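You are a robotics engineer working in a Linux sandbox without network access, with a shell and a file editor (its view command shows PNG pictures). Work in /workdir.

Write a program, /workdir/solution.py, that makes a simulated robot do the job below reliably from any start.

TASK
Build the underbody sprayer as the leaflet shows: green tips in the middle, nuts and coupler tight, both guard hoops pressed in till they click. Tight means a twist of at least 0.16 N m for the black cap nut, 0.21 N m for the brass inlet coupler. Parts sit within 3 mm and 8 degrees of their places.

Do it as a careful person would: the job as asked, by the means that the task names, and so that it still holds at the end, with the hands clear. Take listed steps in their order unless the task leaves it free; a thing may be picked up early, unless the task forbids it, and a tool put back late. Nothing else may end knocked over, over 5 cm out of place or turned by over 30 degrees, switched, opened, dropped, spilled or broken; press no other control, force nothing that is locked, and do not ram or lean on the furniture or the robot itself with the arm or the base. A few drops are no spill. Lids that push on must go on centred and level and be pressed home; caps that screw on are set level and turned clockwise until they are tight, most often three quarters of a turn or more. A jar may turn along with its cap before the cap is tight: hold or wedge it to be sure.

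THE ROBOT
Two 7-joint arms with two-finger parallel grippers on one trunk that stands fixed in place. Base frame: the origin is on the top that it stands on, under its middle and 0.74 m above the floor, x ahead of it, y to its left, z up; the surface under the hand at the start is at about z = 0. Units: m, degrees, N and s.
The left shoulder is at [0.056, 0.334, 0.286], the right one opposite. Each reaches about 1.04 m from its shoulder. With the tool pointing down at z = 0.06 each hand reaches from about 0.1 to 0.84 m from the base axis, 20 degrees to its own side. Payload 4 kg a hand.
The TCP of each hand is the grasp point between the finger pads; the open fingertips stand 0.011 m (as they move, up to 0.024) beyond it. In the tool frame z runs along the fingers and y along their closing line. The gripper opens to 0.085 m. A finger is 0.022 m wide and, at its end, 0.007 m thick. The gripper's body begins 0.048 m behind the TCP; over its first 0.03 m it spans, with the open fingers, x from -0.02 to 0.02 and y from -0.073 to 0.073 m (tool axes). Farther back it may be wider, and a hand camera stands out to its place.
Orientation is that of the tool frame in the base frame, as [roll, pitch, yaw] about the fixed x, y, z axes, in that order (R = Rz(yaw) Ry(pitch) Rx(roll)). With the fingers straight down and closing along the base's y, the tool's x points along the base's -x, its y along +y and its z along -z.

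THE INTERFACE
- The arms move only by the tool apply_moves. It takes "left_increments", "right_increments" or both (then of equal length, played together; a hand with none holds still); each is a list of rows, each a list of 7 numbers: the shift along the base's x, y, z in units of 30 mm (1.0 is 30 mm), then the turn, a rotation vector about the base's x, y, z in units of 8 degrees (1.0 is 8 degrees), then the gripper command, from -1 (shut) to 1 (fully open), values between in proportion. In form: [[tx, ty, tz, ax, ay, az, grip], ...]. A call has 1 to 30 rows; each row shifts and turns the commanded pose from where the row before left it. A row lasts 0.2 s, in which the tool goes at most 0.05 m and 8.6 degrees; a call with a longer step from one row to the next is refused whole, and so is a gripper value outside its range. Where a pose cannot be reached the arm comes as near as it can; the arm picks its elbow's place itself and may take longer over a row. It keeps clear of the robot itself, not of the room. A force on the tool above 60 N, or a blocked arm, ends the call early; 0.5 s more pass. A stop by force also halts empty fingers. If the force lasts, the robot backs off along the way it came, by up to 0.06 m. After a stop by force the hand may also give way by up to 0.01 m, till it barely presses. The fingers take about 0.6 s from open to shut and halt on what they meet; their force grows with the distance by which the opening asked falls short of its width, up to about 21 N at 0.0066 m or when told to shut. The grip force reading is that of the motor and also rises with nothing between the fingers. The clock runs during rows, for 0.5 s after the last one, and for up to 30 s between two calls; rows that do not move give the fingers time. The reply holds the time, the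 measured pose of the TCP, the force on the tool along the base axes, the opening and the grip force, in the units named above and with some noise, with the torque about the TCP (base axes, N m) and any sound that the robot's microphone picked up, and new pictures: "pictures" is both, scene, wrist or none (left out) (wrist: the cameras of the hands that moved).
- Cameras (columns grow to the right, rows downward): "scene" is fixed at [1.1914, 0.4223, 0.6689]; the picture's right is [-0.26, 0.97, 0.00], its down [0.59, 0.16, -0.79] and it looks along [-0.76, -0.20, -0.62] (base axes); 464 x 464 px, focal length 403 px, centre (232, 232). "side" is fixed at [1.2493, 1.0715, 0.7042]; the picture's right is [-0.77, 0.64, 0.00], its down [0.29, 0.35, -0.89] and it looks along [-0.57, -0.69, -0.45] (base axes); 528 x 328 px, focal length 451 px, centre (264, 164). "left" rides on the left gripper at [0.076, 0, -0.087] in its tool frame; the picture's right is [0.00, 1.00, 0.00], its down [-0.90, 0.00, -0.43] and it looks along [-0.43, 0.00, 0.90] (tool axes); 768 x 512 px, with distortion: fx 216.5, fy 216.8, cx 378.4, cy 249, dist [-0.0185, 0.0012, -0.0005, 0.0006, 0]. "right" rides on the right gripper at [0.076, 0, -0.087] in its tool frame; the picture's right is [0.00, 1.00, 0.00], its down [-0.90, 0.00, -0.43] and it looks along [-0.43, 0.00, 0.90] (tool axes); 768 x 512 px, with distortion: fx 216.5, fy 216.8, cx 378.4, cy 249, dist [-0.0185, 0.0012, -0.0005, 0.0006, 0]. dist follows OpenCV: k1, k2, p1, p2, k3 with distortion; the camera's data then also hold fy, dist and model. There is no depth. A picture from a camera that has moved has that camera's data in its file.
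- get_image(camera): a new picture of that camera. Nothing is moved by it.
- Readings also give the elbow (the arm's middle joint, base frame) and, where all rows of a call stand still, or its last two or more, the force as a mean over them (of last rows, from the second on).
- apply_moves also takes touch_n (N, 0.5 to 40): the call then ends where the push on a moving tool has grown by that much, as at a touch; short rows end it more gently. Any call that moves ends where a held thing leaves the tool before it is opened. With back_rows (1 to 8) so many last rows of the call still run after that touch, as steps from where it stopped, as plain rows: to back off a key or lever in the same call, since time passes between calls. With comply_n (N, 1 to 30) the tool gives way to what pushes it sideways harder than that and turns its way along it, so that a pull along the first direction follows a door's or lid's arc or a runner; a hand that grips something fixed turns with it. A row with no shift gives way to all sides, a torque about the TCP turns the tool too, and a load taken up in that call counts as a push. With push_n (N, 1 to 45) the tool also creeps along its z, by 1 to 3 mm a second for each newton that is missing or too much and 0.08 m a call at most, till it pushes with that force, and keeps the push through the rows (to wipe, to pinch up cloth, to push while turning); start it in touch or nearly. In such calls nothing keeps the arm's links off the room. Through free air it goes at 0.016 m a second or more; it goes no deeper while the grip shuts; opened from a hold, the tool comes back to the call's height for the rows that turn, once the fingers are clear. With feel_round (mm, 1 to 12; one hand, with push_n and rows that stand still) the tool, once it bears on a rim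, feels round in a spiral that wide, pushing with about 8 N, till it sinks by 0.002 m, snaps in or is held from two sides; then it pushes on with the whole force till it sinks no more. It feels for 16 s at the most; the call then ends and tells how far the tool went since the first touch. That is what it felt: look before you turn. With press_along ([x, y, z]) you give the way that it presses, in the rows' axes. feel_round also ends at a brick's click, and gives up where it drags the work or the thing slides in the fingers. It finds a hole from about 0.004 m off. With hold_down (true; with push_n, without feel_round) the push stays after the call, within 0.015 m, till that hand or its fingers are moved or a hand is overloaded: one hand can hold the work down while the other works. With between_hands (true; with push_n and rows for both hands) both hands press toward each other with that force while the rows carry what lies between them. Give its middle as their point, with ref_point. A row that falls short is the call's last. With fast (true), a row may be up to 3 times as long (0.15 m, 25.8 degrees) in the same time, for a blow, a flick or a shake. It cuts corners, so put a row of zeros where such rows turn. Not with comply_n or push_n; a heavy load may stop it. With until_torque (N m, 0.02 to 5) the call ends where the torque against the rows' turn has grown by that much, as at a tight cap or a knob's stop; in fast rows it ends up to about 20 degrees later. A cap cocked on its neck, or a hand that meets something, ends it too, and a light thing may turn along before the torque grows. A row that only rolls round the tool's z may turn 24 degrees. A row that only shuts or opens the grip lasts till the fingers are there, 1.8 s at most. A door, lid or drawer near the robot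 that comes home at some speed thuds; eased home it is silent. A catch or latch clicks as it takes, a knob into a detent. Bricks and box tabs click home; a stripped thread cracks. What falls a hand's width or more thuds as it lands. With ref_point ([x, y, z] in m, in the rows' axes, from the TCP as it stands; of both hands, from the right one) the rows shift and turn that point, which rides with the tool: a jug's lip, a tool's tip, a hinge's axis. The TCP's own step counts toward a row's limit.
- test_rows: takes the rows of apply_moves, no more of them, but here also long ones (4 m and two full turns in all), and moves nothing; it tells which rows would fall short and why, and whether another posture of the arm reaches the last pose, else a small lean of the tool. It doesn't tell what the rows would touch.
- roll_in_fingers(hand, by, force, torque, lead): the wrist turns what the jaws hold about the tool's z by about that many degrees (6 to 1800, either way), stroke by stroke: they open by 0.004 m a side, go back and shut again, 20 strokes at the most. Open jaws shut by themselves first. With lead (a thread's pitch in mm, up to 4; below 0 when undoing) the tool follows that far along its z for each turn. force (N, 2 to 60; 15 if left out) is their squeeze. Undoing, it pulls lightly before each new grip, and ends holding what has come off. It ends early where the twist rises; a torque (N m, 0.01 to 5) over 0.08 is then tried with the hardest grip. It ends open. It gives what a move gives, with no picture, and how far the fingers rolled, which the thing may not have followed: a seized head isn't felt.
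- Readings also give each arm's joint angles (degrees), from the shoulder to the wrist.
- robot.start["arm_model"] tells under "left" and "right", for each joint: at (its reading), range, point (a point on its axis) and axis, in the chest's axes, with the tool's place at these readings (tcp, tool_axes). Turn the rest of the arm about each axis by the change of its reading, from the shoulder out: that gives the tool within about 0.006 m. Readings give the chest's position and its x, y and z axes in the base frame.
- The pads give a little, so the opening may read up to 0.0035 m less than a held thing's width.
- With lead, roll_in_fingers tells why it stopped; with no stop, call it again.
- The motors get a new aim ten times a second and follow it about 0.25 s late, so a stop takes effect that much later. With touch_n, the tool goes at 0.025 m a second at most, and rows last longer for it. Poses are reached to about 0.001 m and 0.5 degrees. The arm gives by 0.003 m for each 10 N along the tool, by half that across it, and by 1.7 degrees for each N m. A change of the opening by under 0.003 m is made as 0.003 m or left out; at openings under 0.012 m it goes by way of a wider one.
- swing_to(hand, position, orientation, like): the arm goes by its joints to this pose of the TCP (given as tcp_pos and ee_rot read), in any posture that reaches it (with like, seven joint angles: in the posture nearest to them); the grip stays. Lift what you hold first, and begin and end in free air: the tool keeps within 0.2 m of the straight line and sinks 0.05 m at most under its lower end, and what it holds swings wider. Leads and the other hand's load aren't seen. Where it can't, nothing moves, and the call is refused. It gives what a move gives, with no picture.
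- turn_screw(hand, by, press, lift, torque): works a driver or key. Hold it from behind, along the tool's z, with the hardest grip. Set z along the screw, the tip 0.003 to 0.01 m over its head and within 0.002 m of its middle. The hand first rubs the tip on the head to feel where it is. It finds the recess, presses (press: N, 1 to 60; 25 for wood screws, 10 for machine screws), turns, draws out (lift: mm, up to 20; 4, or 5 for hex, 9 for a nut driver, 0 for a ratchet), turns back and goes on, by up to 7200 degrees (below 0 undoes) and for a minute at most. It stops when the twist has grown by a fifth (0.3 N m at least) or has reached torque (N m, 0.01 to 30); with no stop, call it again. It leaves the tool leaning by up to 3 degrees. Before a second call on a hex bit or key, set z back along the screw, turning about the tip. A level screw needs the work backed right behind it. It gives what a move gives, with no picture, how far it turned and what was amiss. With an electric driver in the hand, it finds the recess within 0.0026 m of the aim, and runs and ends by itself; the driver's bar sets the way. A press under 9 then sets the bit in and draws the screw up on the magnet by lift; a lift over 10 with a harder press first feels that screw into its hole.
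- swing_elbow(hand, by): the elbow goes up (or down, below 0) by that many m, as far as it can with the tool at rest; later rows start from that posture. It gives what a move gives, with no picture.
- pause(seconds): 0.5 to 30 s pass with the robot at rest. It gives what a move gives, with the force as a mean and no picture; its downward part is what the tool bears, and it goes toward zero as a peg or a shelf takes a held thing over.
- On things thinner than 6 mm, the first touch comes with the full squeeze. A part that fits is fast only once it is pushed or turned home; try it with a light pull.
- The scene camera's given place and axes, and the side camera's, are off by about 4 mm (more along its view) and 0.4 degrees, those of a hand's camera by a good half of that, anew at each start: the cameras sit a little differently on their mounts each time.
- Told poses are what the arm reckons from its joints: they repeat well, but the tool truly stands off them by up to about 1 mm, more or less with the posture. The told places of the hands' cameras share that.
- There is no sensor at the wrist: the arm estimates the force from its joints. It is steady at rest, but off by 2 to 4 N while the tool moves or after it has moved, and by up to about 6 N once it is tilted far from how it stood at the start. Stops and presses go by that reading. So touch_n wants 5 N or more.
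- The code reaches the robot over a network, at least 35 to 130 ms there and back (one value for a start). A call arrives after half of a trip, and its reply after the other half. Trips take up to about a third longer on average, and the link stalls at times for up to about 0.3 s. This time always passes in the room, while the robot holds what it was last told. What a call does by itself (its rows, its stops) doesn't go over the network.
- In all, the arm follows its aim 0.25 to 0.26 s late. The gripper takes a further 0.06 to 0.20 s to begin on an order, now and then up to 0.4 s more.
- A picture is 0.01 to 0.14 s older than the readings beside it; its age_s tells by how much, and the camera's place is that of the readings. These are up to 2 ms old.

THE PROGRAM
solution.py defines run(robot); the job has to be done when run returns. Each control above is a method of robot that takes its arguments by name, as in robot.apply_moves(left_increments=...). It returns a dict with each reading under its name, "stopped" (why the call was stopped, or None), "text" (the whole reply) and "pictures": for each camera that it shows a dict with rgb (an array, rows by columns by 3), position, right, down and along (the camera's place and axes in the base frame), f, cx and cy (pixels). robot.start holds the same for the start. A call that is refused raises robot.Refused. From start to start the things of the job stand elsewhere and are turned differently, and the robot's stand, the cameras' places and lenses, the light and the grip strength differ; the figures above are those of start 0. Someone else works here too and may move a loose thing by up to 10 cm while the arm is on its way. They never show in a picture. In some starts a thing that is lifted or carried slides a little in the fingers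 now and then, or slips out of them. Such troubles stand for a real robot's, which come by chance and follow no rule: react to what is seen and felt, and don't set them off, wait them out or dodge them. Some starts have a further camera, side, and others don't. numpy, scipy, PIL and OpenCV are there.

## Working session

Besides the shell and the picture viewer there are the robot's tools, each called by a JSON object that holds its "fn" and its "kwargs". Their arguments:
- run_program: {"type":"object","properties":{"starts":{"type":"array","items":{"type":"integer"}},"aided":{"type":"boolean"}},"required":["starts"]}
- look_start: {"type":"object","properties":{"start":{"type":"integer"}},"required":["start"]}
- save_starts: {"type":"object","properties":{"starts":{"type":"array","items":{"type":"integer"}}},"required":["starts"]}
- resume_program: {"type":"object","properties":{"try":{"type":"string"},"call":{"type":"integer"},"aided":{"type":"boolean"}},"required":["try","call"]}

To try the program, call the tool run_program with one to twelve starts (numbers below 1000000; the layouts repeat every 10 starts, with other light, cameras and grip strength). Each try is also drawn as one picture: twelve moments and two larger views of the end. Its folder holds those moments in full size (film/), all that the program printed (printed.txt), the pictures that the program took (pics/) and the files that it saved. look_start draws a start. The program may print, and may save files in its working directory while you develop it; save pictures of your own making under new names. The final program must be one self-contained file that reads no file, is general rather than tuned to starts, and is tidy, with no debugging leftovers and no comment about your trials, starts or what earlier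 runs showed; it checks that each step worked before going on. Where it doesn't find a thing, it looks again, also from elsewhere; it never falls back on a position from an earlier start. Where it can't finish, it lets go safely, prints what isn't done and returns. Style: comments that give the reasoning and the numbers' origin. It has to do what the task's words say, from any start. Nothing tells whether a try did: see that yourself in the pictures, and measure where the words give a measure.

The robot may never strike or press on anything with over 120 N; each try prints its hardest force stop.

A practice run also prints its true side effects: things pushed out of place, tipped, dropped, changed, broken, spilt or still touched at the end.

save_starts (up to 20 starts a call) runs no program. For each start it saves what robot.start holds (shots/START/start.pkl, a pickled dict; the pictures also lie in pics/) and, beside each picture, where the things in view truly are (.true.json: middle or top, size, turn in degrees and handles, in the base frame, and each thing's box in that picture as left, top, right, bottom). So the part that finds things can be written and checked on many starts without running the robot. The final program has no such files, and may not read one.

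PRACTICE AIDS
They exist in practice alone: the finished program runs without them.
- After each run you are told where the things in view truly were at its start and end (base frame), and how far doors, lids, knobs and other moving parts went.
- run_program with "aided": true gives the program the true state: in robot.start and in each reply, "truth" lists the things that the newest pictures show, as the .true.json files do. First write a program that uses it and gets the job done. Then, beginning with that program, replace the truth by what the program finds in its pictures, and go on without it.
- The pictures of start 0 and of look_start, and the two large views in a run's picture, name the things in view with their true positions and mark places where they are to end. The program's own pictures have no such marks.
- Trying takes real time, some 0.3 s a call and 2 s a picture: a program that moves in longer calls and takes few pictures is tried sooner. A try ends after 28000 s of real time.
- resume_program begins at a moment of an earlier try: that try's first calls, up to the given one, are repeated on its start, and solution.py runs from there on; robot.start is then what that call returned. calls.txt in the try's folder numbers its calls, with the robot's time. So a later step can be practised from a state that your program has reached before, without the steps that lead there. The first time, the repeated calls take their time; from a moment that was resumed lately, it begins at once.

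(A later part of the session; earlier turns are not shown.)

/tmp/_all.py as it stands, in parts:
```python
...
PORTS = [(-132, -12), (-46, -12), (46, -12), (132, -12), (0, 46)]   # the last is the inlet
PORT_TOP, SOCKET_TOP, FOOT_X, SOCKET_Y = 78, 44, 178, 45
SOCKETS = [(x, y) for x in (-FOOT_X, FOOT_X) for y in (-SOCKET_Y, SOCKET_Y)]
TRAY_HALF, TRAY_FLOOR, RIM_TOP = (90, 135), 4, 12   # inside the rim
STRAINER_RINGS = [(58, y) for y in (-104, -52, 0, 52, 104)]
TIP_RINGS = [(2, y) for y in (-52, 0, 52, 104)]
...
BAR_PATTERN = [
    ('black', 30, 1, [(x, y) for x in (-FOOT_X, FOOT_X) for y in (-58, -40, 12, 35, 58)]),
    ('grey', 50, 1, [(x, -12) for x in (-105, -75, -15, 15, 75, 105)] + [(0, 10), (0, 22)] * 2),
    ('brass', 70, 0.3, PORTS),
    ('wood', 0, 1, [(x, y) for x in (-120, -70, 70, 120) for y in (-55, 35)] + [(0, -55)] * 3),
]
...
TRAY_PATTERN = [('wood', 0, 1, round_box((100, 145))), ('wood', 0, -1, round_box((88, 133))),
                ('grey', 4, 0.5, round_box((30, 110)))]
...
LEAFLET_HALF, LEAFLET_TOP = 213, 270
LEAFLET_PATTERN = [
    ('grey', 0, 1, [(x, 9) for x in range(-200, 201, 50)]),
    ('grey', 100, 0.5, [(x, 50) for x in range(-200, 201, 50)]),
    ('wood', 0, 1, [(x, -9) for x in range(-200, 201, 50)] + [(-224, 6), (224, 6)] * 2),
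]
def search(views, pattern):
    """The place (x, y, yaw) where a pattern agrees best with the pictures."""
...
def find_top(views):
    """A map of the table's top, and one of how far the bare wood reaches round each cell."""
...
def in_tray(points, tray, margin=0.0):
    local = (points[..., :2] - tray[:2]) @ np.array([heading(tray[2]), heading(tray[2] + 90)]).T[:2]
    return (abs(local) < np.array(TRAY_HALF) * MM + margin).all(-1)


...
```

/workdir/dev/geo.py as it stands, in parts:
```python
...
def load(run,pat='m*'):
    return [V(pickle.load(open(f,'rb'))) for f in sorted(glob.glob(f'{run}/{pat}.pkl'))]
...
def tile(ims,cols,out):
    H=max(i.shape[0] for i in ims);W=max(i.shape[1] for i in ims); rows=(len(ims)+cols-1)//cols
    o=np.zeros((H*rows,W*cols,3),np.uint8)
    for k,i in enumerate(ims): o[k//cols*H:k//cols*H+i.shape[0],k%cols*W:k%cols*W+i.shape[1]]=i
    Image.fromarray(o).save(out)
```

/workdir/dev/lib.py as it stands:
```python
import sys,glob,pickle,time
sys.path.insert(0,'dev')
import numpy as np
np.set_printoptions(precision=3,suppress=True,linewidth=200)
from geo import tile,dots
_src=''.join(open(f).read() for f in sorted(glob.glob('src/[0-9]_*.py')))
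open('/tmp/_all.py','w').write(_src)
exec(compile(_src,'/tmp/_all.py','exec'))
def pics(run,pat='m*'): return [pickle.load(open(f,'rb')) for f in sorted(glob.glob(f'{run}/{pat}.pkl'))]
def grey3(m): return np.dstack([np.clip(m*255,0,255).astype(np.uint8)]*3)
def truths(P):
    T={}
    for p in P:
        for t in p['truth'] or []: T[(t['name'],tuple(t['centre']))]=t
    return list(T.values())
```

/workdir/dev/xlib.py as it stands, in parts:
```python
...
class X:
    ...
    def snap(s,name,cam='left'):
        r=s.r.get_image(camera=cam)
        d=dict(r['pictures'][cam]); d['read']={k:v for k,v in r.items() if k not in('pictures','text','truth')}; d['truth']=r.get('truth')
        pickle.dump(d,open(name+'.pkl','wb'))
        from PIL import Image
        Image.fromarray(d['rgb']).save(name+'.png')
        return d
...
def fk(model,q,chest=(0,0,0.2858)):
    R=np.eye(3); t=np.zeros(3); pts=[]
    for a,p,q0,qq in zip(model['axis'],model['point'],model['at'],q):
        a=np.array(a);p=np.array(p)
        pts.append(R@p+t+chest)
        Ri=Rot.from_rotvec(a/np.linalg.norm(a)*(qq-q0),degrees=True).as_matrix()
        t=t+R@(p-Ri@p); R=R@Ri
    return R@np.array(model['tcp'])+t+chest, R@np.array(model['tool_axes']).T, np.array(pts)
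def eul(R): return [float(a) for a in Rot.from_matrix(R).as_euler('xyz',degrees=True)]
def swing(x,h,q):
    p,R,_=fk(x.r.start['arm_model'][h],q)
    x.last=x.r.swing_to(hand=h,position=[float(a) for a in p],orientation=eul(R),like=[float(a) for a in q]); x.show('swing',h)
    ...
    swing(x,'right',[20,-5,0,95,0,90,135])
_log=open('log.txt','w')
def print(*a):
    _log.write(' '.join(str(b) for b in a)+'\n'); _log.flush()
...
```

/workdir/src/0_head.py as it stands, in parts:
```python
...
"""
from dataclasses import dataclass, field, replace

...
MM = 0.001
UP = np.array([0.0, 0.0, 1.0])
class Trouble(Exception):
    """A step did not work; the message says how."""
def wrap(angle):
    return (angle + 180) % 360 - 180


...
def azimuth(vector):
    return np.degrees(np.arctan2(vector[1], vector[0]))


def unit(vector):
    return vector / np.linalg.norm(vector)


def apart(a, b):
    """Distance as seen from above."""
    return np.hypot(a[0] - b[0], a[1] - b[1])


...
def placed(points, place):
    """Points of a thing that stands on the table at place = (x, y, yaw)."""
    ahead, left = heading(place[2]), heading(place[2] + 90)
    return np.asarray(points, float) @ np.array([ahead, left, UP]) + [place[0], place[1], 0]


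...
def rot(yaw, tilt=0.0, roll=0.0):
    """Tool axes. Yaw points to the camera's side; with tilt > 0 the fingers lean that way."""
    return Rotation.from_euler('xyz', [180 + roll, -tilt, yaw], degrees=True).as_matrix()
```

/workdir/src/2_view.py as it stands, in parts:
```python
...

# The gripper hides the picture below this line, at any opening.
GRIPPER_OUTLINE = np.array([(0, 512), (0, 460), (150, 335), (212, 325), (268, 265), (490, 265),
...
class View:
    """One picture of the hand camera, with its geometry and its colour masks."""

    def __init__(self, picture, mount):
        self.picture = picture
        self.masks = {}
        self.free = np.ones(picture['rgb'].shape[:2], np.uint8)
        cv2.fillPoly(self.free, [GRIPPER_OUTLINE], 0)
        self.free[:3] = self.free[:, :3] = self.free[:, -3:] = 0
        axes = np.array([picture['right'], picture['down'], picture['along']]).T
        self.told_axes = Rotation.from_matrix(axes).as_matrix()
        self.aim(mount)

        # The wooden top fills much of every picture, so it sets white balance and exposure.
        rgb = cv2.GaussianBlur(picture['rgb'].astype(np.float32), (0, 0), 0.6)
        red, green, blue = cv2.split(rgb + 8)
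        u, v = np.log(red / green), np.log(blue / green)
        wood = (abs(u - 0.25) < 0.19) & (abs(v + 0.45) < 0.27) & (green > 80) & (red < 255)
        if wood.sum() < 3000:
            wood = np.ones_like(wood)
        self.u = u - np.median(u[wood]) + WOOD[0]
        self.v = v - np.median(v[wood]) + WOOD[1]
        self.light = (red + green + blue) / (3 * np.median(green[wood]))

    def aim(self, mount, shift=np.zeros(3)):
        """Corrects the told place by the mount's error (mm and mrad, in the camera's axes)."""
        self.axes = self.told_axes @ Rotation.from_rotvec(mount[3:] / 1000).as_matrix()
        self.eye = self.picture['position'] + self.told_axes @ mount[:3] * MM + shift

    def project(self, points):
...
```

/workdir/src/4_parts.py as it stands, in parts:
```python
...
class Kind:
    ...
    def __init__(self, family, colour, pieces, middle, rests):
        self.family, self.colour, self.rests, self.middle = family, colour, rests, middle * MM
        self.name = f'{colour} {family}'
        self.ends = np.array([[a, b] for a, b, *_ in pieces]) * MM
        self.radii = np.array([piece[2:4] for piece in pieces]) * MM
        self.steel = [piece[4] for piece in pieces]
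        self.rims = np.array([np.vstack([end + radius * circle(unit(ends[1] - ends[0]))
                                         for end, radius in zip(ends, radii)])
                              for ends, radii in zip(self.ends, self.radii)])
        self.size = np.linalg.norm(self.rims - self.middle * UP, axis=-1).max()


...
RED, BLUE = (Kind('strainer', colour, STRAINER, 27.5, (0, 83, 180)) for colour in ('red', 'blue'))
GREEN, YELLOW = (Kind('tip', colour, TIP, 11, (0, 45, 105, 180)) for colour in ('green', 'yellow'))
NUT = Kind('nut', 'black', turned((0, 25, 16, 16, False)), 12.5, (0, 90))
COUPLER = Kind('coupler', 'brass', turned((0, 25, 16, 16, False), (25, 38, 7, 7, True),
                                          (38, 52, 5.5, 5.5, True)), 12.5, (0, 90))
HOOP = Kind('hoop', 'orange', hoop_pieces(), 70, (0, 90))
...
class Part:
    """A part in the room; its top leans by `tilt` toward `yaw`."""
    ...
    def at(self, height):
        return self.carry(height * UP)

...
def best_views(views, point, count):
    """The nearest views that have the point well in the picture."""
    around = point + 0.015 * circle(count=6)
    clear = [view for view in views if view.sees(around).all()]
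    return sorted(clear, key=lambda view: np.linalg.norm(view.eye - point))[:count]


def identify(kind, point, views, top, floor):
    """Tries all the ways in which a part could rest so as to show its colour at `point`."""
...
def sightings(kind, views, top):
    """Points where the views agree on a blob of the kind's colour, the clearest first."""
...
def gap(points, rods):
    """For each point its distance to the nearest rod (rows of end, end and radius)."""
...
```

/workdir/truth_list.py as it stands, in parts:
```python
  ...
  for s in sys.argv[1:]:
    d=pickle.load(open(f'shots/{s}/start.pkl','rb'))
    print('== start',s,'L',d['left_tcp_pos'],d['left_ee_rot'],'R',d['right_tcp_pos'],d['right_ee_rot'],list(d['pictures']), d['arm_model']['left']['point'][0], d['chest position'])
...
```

```bash
cd /workdir; python3 - <<'E'
import sys,pickle; sys.path.insert(0,'dev')
import numpy as np
from scipy.spatial.transform import Rotation as Rot
src=open('dev/xlib.py').read(); src=src[:src.index('_log=open')]; exec(src)
for s in (0,3,7):
    d=pickle.load(open(f'shots/{s}/start.pkl','rb'))
    for h,q in (('right',[20,-5,0,95,0,90,135]),('left',[20,2,0,110,0,68,-20])):
        p,R,pts=fk(d['arm_model'][h],q); print(s,h,p.round(3),np.round(eul(R),1),pts[1].round(3))
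print(d.keys()); print(d['pictures']['left'].keys())
E
grep -h -B1 -A2 "snap" runs/007_start0/log.txt | cut -c1-200; grep -h "^press" runs/007_start0/log.txt | sed 's/ J \[.*\] STOP/ STOP/' | cut -c1-170; cat runs/007_start0/printed.txt | head -30 | cut -c1-200
```

```text
0 right [ 0.32  -0.234  0.396] [180.   0. 155.] [ 0.062 -0.335  0.286]
0 left [0.347 0.224 0.279] [-180.   -0.   -0.] [0.062 0.335 0.286]
3 right [ 0.32  -0.234  0.395] [180.   0. 155.] [ 0.062 -0.335  0.286]
3 left [0.347 0.224 0.279] [180.   0.   0.] [0.062 0.335 0.286]
7 right [ 0.32  -0.234  0.396] [180.  -0. 155.] [ 0.062 -0.335  0.286]
7 left [0.347 0.224 0.279] [180.   0.  -0.] [0.062 0.335 0.286]
dict_keys(['stopped', 'text', 'time_s', 'left_tcp_pos', 'left_ee_rot', 'left_ft_force', 'left_moment', 'left_grip_width', 'left_gripper_force', 'left_joint angles', 'left_elbow', 'right_tcp_pos', 'right_ee_rot', 'right_ft_force', 'right_moment', 'right_grip_width', 'right_gripper_force', 'right_joint angles', 'right_elbow', 'chest position', 'chest axes', 'pictures', 'arm_model'])
dict_keys(['position', 'right', 'down', 'along', 'f', 'cx', 'cy', 'fy', 'dist', 'model', 'age_s', 'rgb'])
     > left joints allow a turn about the tool's z of: [140.0, -290.0]
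     > heard: snap
go t 270.5 p [0.5685, 0.2021, 0.1383] r [-179.8, 12.5, -90.8] F [-1.2, 0.3, 1.6] M [0.03, -0.22, 0.06] w 0.0355 gf 0.1 J [12.2, 42.0, -15.5, 80.3, 24.1, 65.8, 55.2] STOP None
     > left joints allow a turn about the tool's z of: [140.0, -290.0]
press t 258.8 p [0.5686, 0.2034, 0.1528] r [179.8, 12.1, -90.6] F [0.7, 0.0, 1.2] M [0.01, -0.01, 0.07] w 0.0101 gf 20.7 STOP None
press t 260.0 p [0.5686, 0.2032, 0.1504] r [179.8, 12.1, -90.6] F [0.0, -0.6, 1.3] M [0.14, -0.06, 0.14] w 0.0101 gf 20.7 STOP None
press t 261.2 p [0.5687, 0.203, 0.1471] r [179.8, 11.9, -90.7] F [-1.0, -1.9, 0.6] M [0.11, -0.33, 0.04] w 0.0101 gf 20.6 STOP None
press t 262.3 p [0.5687, 0.2034, 0.1441] r [179.7, 12.1, -90.8] F [-0.5, -1.9, 0.8] M [-0.03, -0.03, -0.05] w 0.0101 gf 21.0 STOP None
press t 263.5 p [0.5686, 0.2034, 0.1408] r [179.7, 12.2, -90.7] F [0.1, -1.4, 2.0] M [0.05, 0.01, 0.1] w 0.0101 gf 20.6 STOP None
press t 264.7 p [0.5685, 0.203, 0.1398] r [179.7, 12.3, -90.7] F [0.5, -0.4, 3.7] M [0.0, 0.07, 0.14] w 0.0101 gf 20.8 STOP None
press t 265.9 p [0.5689, 0.2028, 0.1397] r [179.8, 12.4, -90.7] F [-0.4, -1.0, 9.8] M [0.12, 0.12, 0.09] w 0.0101 gf 20.7 STOP None
press t 267.0 p [0.57, 0.2032, 0.1393] r [-179.8, 12.3, -90.7] F [-0.3, -2.5, 13.6] M [0.28, -0.03, 0.09] w 0.0101 gf 20.9 STOP None
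press t 268.2 p [0.5689, 0.2022, 0.1384] r [-179.7, 12.5, -90.8] F [-4.0, -2.4, 16.7] M [0.38, -0.11, -0.02] w 0.0101 gf 20.9 STOP None
```

```bash
cd /workdir; cat > src/1_arm.py <<'E'


# ---------------------------------------------------------------- the arm
# A pose is (x, y, z, yaw, tilt, roll) of the TCP; see rot().

SHOULDER = np.array([0.062, 0.335, 0.286])     # this and the links' lengths: from the arm's model
UPPER_ARM, FOREARM, HAND = 0.421, 0.314, 0.3095
NEAREST, FARTHEST = 0.265, 0.715               # shoulder to wrist, short of the elbow's stops
CAMERA = np.array([0.076, 0.0, -0.087])
OPEN = 0.085


def make_pose(position, axes):
    roll, pitch, yaw = Rotation.from_matrix(axes).as_euler('xyz', degrees=True)
    return np.r_[position, yaw, -pitch, wrap(roll - 180)]


def raised(pose, by):
    return pose + np.r_[by * UP, 0, 0, 0]


def bearing(point):
    return azimuth(point[:3] - SHOULDER)


def wrist_and_elbow(pose):
    """The two joints' places, with the elbow as high as it goes."""
    wrist = pose[:3] - HAND * rot(*pose[3:])[:, 2]
    span, way = np.linalg.norm(wrist - SHOULDER), unit(wrist - SHOULDER)
    along = (UPPER_ARM ** 2 - FOREARM ** 2 + span ** 2) / (2 * span)
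    out = np.sqrt(max(UPPER_ARM ** 2 - along ** 2, 0))
    return wrist, SHOULDER + along * way + out * unit(UP - way * way[2])


def reachable(pose):
    """Keeps some 10 degrees from the stops of the wrist's bend, and 50 from those of its roll."""
    wrist, elbow = wrist_and_elbow(pose)
    bend = np.degrees(np.arccos(np.clip(unit(wrist - elbow) @ rot(*pose[3:])[:, 2], -1, 1)))
    return (NEAREST <= np.linalg.norm(wrist - SHOULDER) <= FARTHEST and 12 < bend < 108
            and apart(wrist, SHOULDER) > 0.11
            and abs(pose[3] - bearing(wrist)) <= 122 and abs(pose[3]) < 172)


def within_reach(pose):
    """The pose, drawn in if it is too far and raised if it is too near the shoulder."""
    pose = pose.copy()
    span = wrist_and_elbow(pose)[0] - SHOULDER
    level = np.hypot(span[0], span[1])
    if np.linalg.norm(span) > FARTHEST + 0.01:
        pose[:2] -= span[:2] * (1 - np.sqrt((FARTHEST + 0.01) ** 2 - span[2] ** 2) / level)
    elif np.linalg.norm(span) < NEAREST:
        pose[2] += np.sqrt(NEAREST ** 2 - level ** 2) - span[2]
    return pose


def finger_reach(opening):
    """How far the fingertips stand beyond the TCP; they swing on links of 57 mm."""
    return 0.024 - 0.057 * (1 - np.sqrt(1 - ((opening / 2 - 0.005) / 0.057) ** 2))


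@lru_cache
def hand_balls(opening, width):
    """The hand as balls (x, y, z, radius) in the tool's frame, while it shuts down to `width`."""
    half, tip = opening / 2 / MM, finger_reach(width) / MM
    balls = [(x, side * y, tip - back, 0) for side in (-1, 1) for back in (0, 6, 14, 24)
             for y in np.linspace(width / 2 / MM, half + 7 + back / 6, 4)
             for x in (-11, -5.5, 0, 5.5, 11)]
    balls += [(0, side * (half + y), z, radius) for side in (-1, 1)
              for y, z, radius in ((6, -10, 12), (12, -26, 15), (14, -44, 17), (10, -66, 22))]
    balls += [(0, y, -72, 26) for y in (-20, 0, 20)]
    balls += [(0, 0, z, 46) for z in range(-110, -320, -40)]
    balls += [(76, y, -97, 27) for y in (-8, 8)] + [(62, y, -165, 30) for y in (-25, 25)]
    return np.array(balls) * MM


class Arm:
    """The left arm."""

    def __init__(self, robot):
        self.robot, self.reply, self.opening = robot, robot.start, OPEN

    @property
    def pose(self):
        roll, pitch, yaw = self.reply['left_ee_rot']
        return np.r_[self.reply['left_tcp_pos'], yaw, -pitch, wrap(roll - 180)]

    @property
    def width(self):
        return self.reply['left_grip_width']

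    @property
    def push(self):
        return self.reply['left_ft_force'][2]

    @property
    def twist(self):
        return self.reply['left_moment'][2]

    def get_ready(self):
        """Lifts both hands over the leaflet, parks the right one and takes a roomy posture."""
        rows = {f'{hand}_increments': [[0, 0, (0.4 - self.reply[f'{hand}_tcp_pos'][2]) / 0.18,
                                        0, 0, 0, 1]] * 6 for hand in ('left', 'right')}
        self.robot.apply_moves(**rows)
        self.robot.swing_to(hand='right', position=[0.32, -0.234, 0.396],
                            orientation=[180, 0, 155], like=[20, -5, 0, 95, 0, 90, 135])
        self.unwind()

    def unwind(self):
        """Elbow up, camera outward, and every joint far from its stops."""
        self.reply = self.robot.swing_to(hand='left', position=[0.35, 0.22, 0.33],
                                         orientation=[180, 0, 0], like=[20, 2, 0, 102, 0, 76, -20])

    def play(self, steps, **options):
        """Runs steps of (shift, rotation vector); returns why they were stopped, or None."""
        grip = 2 * self.opening / OPEN - 1
        rows = [np.r_[step[:3] / 0.03, step[3:] / 8, grip].tolist() for step in np.array(steps)]
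        for first in range(0, len(rows), 30):
            self.reply = self.robot.apply_moves(left_increments=rows[first:first + 30], **options)
            if self.reply['stopped']:
                break
        return self.reply['stopped']

    def move(self, *goals, step=0.04, turn=8.0, rest=0, **options):
        """Goes straight from pose to pose, with a still row at each corner."""
        steps = []
        for start, goal in zip((self.pose,) + goals, goals):
            count = max(np.linalg.norm((goal - start)[:3]) / step,
                        np.linalg.norm((goal - start)[3:]) / turn)
            way = np.linspace(start, goal, int(count) + 2)
            for a, b in zip(way, way[1:]):
                turning = Rotation.from_matrix(rot(*b[3:]) @ rot(*a[3:]).T)
                steps.append(np.r_[(b - a)[:3], turning.as_rotvec(degrees=True)])
            steps.append(np.zeros(6))
        return self.play(steps[:-1] + [np.zeros(6)] * rest, **options)

    def go(self, *goals, **options):
        """A move through free air, which has to arrive."""
        stopped = self.move(*goals, **options)
        error = self.pose - goals[-1]
        if stopped or np.linalg.norm(error[:3]) > 0.008 or np.linalg.norm(error[3:]) > 4:
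            raise Trouble(f'the arm did not arrive ({stopped or "out of reach"})')

    def settle(self, goal):
        """A long move ends up to 1.5 mm off; short ones take that out."""
        for _ in range(4):
            error = self.pose - goal
            if apart(self.pose, goal) < 0.3 * MM and abs(error[2]) < MM and max(abs(error[4:])) < 0.5:
                return
            self.go(goal)

    def grip(self, opening):
        self.opening = opening
        return self.play([np.zeros(6)])

    def picture(self):
        return self.robot.get_image(camera='left')['pictures']['left']
E
sed -i 's/^from dataclasses import dataclass, field, replace/from dataclasses import dataclass, replace\nfrom functools import lru_cache\nfrom itertools import product/' src/0_head.py
cat > src/5_bench.py <<'E'


# ---------------------------------------------------------------- what is where

@dataclass(eq=False)
class Seat:
    """A place on the bar. The part's base meets it at `entry` and ends up at `home`."""
    kind: Kind
    spot: tuple
    entry: float
    home: float
    under: 'Seat' = None
    filled: bool = False


def leaflet_steps():
    """The leaflet's steps 2 to 5. The heights were felt with the parts in the fingers."""
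    strainers = [Seat(kind, spot, PORT_TOP * MM, 0.0555)
                 for kind, spot in zip([BLUE] * 4 + [RED], PORTS)]
    tips = [Seat(kind, under.spot, 0.0865, 0.0805, under)
            for kind, under in zip([YELLOW, GREEN, GREEN, YELLOW], strainers)]
    caps = [Seat(NUT, under.spot, 0.1025, 0.0685, under) for under in tips]
    caps.append(Seat(COUPLER, PORTS[4], 0.0865, 0.0685, strainers[4]))
    hoops = [Seat(HOOP, (x, 0), SOCKET_TOP * MM, 0.030) for x in (-FOOT_X, FOOT_X)]
    return [strainers, tips, caps, hoops]


def posts(spots, height, radius):
    return [(x, y, 0, x, y, height, radius) for x, y in spots]


# Whatever is in the hand's way is a set of rods: end, end and radius.
BAR_RODS = ([(-165, -12, 38, 165, -12, 38, 17), (0, 0, 38, 0, 60, 38, 17)]
            + [(x, -66, 17, x, 66, 17, 17) for x in (-FOOT_X, FOOT_X)]
            + posts(SOCKETS, SOCKET_TOP, 11.5) + posts(PORTS, 66, 15) + posts(PORTS, PORT_TOP, 11))
RIM = [(91.3, 136.3), (-91.3, 136.3), (-91.3, -136.3), (91.3, -136.3)]
TRAY_RODS = ([(*a, z, *b, z, 1.6) for a, b in zip(RIM, RIM[1:] + RIM) for z in (3, 7, 10.6)]
             + posts(STRAINER_RINGS, 16, 10.3) + posts(TIP_RINGS, 11.5, 6.3))
LEAFLET_RODS = [(-LEAFLET_HALF - 5, z / 2 + 12, z, LEAFLET_HALF + 5, z / 2 + 12, z, 17)
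                for z in range(10, LEAFLET_TOP, 25)]
TRUNK_RODS = posts([(0, 0)], 700, 30) + posts([(0, 0)], 120, 65) + posts([(60, 330)], 340, 52)


def placed_rods(rods, place):
    rods = np.array(rods) * MM
    return np.c_[placed(rods[:, :3], place), placed(rods[:, 3:6], place), rods[:, 6]]


class Bench:
    """What the robot knows of the things on the table."""

    def __init__(self):
        self.steps = leaflet_steps()
        self.bar = self.tray = self.leaflet = self.top = self.room = None
        self.loose = []

    def read_fixtures(self, views):
        """Finds them roughly, which is enough to move about and to aim the next views."""
        self.bar = search(views, BAR_PATTERN)
        self.tray = search(views, TRAY_PATTERN)
        self.leaflet = search(views, LEAFLET_PATTERN)

    def read_parts(self, views):
        self.top, self.room = find_top(views)
        self.loose = []
        for kind in HOOP, NUT, COUPLER, RED, BLUE, GREEN, YELLOW:
            wanted = sum(seat.kind is kind and not seat.filled for seat in sum(self.steps, []))
            for point in sightings(kind, views, self.top)[:wanted * 4 + 8]:
                if sum(part.kind is kind for part in self.loose) == wanted:
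                    break
                near = best_views(views, point, 3)
                if len(near) < 2 or self.taken(point, kind):
                    continue
                part = identify(kind, point, near, self.top, self.floor(point))
                if part.score > 0.6 and not self.taken(part.at(kind.landmark), kind):
                    self.loose.append(part)

    def taken(self, point, kind):
        """Whether something known is at this point already."""
        room = 0.012 if kind is HOOP else 0.002
        return gap(point[None], self.rods(tray=False))[0] < room

    def floor(self, points):
        return TRAY_FLOOR * MM * in_tray(points, self.tray)

    def mounted(self, seat):
        """The part as it sits in its seat."""
        middle = placed([*np.multiply(seat.spot, MM), seat.home + seat.kind.middle], self.bar)
        return Part(seat.kind, middle, self.bar[2])

    def rods(self, without=(), tray=True):
        parts = [part for part in self.loose if part not in without]
        parts += [self.mounted(seat) for seat in sum(self.steps, []) if seat.filled]
        return np.vstack([placed_rods(BAR_RODS, self.bar), placed_rods(TRUNK_RODS, (0, 0, 0)),
                          placed_rods(LEAFLET_RODS, self.leaflet)]
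                         + [placed_rods(TRAY_RODS, self.tray)] * tray
                         + [part.rods() for part in parts])

    def clearance(self, pose, balls, rods):
        """How near the hand and the forearm come to the rods, or to the surface under them."""
        wrist, elbow = wrist_and_elbow(pose)
        points = np.vstack([pose[:3] + balls[:, :3] @ rot(*pose[3:]).T,
                            np.linspace(wrist, elbow, 5)])
        room = np.minimum(gap(points, rods), points[:, 2] - self.floor(points) + MM)
        return (room - np.r_[balls[:, 3], [0.05] * 5]).min()

    def route(self, start, goal, balls):
        """The lowest clear way: straight, or up, across and down."""
        rods, best = self.rods(), (-np.inf,)
        wanted = min([0.018] + [0.8 * self.clearance(end, balls, rods) for end in (start, goal)])
        for height in 0, 0.13, 0.17, 0.21, 0.26, 0.32, 0.4:
            way = [start] + [within_reach(raised(end, height - end[2]))
                             for end in (start, goal) if height > end[2] + 0.005] + [goal]
            room = min(self.clearance(pose, balls, rods) for a, b in zip(way, way[1:])
                       for pose in np.linspace(a, b, int(np.linalg.norm(
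                           (b - a) * [1, 1, 1, 0.002, 0.004, 0.004]) / 0.015) + 2))
            if room >= wanted:
                return way[1:]
            best = max(best, (room, -height, way[1:]))
        return best[2]
E
python3 - <<'E'
s=open('/workdir/src/4_parts.py').read()
s=s.replace("""        self.size = np""","""        self.landmark = 0.093 if family == 'hoop' else self.middle   # a height inside its colour
        self.size = np""")
open('/workdir/src/4_parts.py','w').write(s)
E
cat > /tmp/t.py <<'E'
exec(open('dev/lib.py').read())
F=pickle.load(open('/tmp/fix.pk','rb')); B={}
for s in map(int,sys.argv[1:]):
    P=pics(f'runs/006_start{s}'); bar,m,tray=F[s]; V=[View(p,m) for p in P[:6]]
    T=truths(P); b=Bench(); b.bar,b.tray,b.leaflet=bar,tray,search(V,LEAFLET_PATTERN)
    t0=time.time(); b.read_parts(V); print('==',s,b.leaflet,len(b.loose),'%.1f s'%(time.time()-t0),min(round(float(p.score),2) for p in b.loose))
    for p in b.loose:
            kind=p.kind
            c=p.at({'strainer':.0155,'tip':.011,'nut':.0125,'coupler':.026,'hoop':.049}[kind.family])
            tt=[t for t in T if kind.family in t['name'] and kind.colour in t['name']]; t=min(tt,key=lambda t:apart(t['centre'],c))
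            e=(c-t['centre'])*1000
            if np.linalg.norm(e[:2])>3 or abs(p.tilt-t['tilt'])>2 or p.tilt or kind is HOOP: print('  ',kind.name,c,'score %.2f'%p.score,'yaw %.0f tilt %.0f'%(wrap(p.yaw),p.tilt),'true',t['yaw'],t['tilt'],'err',e.round(1))
    B[s]=(b.bar,b.tray,b.leaflet,b.top,b.room,[(p.kind.name,p.middle,p.yaw,p.tilt) for p in b.loose])
pickle.dump(B,open('/tmp/bench.pk','wb'))
E
python3 /tmp/t.py 20 21 22 23 24 25 26 27 28 29
```

```text
== 20 [   0.361   -0.067 -178.   ] 14 12.5 s 0.74
   orange hoop [0.084 0.17  0.049] score 0.74 yaw 9 tilt 0 true -175.0 0 err [-53.2  -6.5  -4. ]
== 21 [   0.313   -0.013 -176.   ] 14 12.7 s 0.65
   orange hoop [0.123 0.108 0.049] score 0.65 yaw 86 tilt 0 true 171.0 0 err [-15.2 -39.3  -4. ]
   green tip [0.734 0.243 0.013] score 0.87 yaw -61 tilt 106 true -154.0 105 err [-0.3  0.3  1.1]
== 22 [  0.4    -0.073 166.   ] 13 8.4 s 0.74
   black nut [0.664 0.121 0.017] score 0.91 yaw 0 tilt 0 true -90.0 0 err [-2.4  2.7 -0.5]
== 23 [  0.322  -0.064 174.   ] 15 10.5 s 0.64
   orange hoop [0.13  0.208 0.049] score 0.64 yaw 97 tilt 0 true -167.0 0 err [-14.1  35.4  -4. ]
   black nut [0.665 0.158 0.017] score 0.87 yaw 0 tilt 0 true -88.0 0 err [-2.8 -1.6 -0.5]
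   brass coupler [0.685 0.002 0.017] score 0.88 yaw 72 tilt 89 true -97.0 88 err [ 1.1 -2.7  0.4]
   yellow tip [0.714 0.277 0.015] score 0.86 yaw -92 tilt 67 true -168.0 66 err [ 0.3 -1.6  0.4]
== 24 [   0.352   -0.025 -166.   ] 15 12.8 s 0.65
   orange hoop [0.144 0.121 0.049] score 0.65 yaw 88 tilt 0 true 173.0 0 err [-10.1 -41.   -4. ]
   brass coupler [ 0.666 -0.078  0.016] score 0.84 yaw -24 tilt 86 true -24.0 90 err [ 1.2  0.2 -0.1]
== 25 [  0.295   0.011 172.   ] 15 7.6 s 0.67
   orange hoop [0.134 0.222 0.049] score 0.67 yaw 88 tilt 0 true 174.0 0 err [-5.5 46.4 -4. ]
   black nut [0.664 0.12  0.017] score 0.90 yaw 0 tilt 0 true -90.0 0 err [-2.2  2.  -0.5]
   brass coupler [ 0.692 -0.07   0.017] score 0.91 yaw -95 tilt 88 true -95.0 90 err [-0.8 -0.7  1. ]
== 26 [   0.316   -0.034 -178.   ] 15 9.9 s 0.71
   orange hoop [0.147 0.157 0.049] score 0.71 yaw 15 tilt 0 true -171.0 0 err [-6.3 -1.4 -4. ]
   brass coupler [0.707 0.092 0.019] score 0.85 yaw 32 tilt 91 true 123.0 90 err [ 0.2  1.2 -0.8]
   green tip [0.738 0.243 0.013] score 0.82 yaw -64 tilt 107 true 155.0 105 err [-0.5  0.9  1.4]
== 27 [   0.322   -0.058 -176.   ] 15 12.4 s 0.62
   orange hoop [0.042 0.141 0.049] score 0.62 yaw 94 tilt 0 true -172.0 0 err [ -1.  -49.8  -4. ]
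   brass coupler [0.48  0.061 0.017] score 0.82 yaw -19 tilt 86 true -20.0 90 err [-0.1 -0.8  0.6]
   yellow tip [0.622 0.273 0.017] score 0.85 yaw -128 tilt 7 true -90.0 0 err [-0.  -0.6  1.1]
   yellow tip [0.622 0.17  0.017] score 0.87 yaw -177 tilt 5 true -90.0 0 err [-0.1 -0.3  0.8]
== 28 [   0.349   -0.016 -170.   ] 14 5.8 s 0.76
   brass coupler [0.656 0.001 0.017] score 0.82 yaw 9 tilt 88 true 8.0 90 err [2.6 0.2 1.1]
   green tip [0.714 0.187 0.014] score 0.82 yaw -98 tilt 109 true 120.0 105 err [0.8 0.8 2.3]
== 29 [  0.424  -0.079 166.   ] 14 14.9 s 0.63
   orange hoop [0.141 0.145 0.049] score 0.63 yaw 88 tilt 0 true 174.0 0 err [-11.3 -39.8  -4. ]
   blue strainer [0.769 0.006 0.008] score 0.79 yaw -111 tilt 78 true 166.0 83 err [-0.6  1.4 -0.7]
   green tip [0.722 0.223 0.017] score 0.82 yaw -40 tilt 7 true -90.0 0 err [-0.   1.2  0.6]
```

```bash
cd /workdir; python3 - <<'E'
s=open('src/2_view.py').read()
a=s.index('# The gripper hides'); b=s.index('WOOD =')
s=s[:a]+s[b:]
a=s.index('    def __init__(self, picture, mount)'); b=s.index('        # The wooden top fills')
s=s[:a]+'''    def __init__(self, picture, mount, pose, opening):
        self.picture, self.masks = picture, {}
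        axes = np.array([picture['right'], picture['down'], picture['along']]).T
        self.told_axes = Rotation.from_matrix(axes).as_matrix()
        self.aim(mount)

        # The gripper hides part of the picture: its body, and on each side a finger and its links.
        self.free = np.pad(np.ones(np.subtract(picture['rgb'].shape[:2], 6), np.uint8), 3)
        half, tip = opening / 2 / MM, finger_reach(opening) / MM + 2
        blocks = [[(x, y, z) for x, z in ((-20, -42), (24, -44), (42, -70)) for y in (-60, 60)]]
        for side in -1, 1:
            finger = [(12.5, half - 1, tip), (12.5, half + 10, tip), (15, half + 16, tip - 36),
                      (12.5, half - 1, tip - 40)]
            links = [(20, half + 1, tip - 39), (20, half + 34, tip - 38), (22, half + 42, -50),
                     (22, 8, -60)]
            blocks += [[(front * x, side * y, z) for x, y, z in block for front in (-1, 1)]
                       for block in (finger, links)]
        for block in blocks:
            pixels = self.project(pose[:3] + np.array(block) * MM @ rot(*pose[3:]).T)
            below = [(pixels[:, 0].clip(0, 768).mean(), 600)] if block is blocks[0] else []
            corners = np.array([*pixels, *below]).round().astype(np.int32)
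            cv2.fillConvexPoly(self.free, cv2.convexHull(corners), 0)
        self.free[440:] = 0

'''+s[b:]
s=s.replace("""            below = [(pixels[:, 0].clip(0, 768).mean(), 600)] if block is blocks[0] else []
            corners = np.array([*pixels, *below]).round().astype(np.int32)
            cv2.fillConvexPoly(self.free, cv2.convexHull(corners), 0)
""","""            cv2.fillConvexPoly(self.free, cv2.convexHull(pixels.round().astype(np.int32)), 0)
""")
open('src/2_view.py','w').write(s)
s=open('dev/lib.py').read()
s+='''
def old_view(p,m,w=.085):
    C=np.array([p['right'],p['down'],p['along']]).T; T=np.array([[0,1,0],[-.9026,0,-.4305],[-.4305,0,.9026]]).T
    R=Rotation.from_matrix(C@T.T).as_matrix(); return View(p,m,make_pose(p['position']-R@CAMERA,R),w)
'''
open('dev/lib.py','w').write(s)
E
cat > /tmp/t.py <<'E'
exec(open('dev/lib.py').read())
F=pickle.load(open('/tmp/fix.pk','rb')); m0=np.array([1.89,-.04,-2.07,-1.31,-2.05,-.25])
ims=[]
for p,m,w in ((pics('runs/006_start21')[4],F[21][1],.085),(pics('runs/006_start26')[7],F[26][1],.05),(pics('runs/005_start0','s_3')[0],m0,.0185),(pics('runs/005_start0','n_3')[0],m0,.032)):
    v=old_view(p,m,w); im=p['rgb'].copy(); im=((im/255)**.7*255).astype(np.uint8)
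    cv2.drawContours(im,cv2.findContours(v.free,cv2.RETR_LIST,cv2.CHAIN_APPROX_NONE)[0],-1,(255,0,255),1); ims.append(im[200:])
tile(ims,2,'v/a.png')
E
python3 /tmp/t.py
```

```text
(no output)
```

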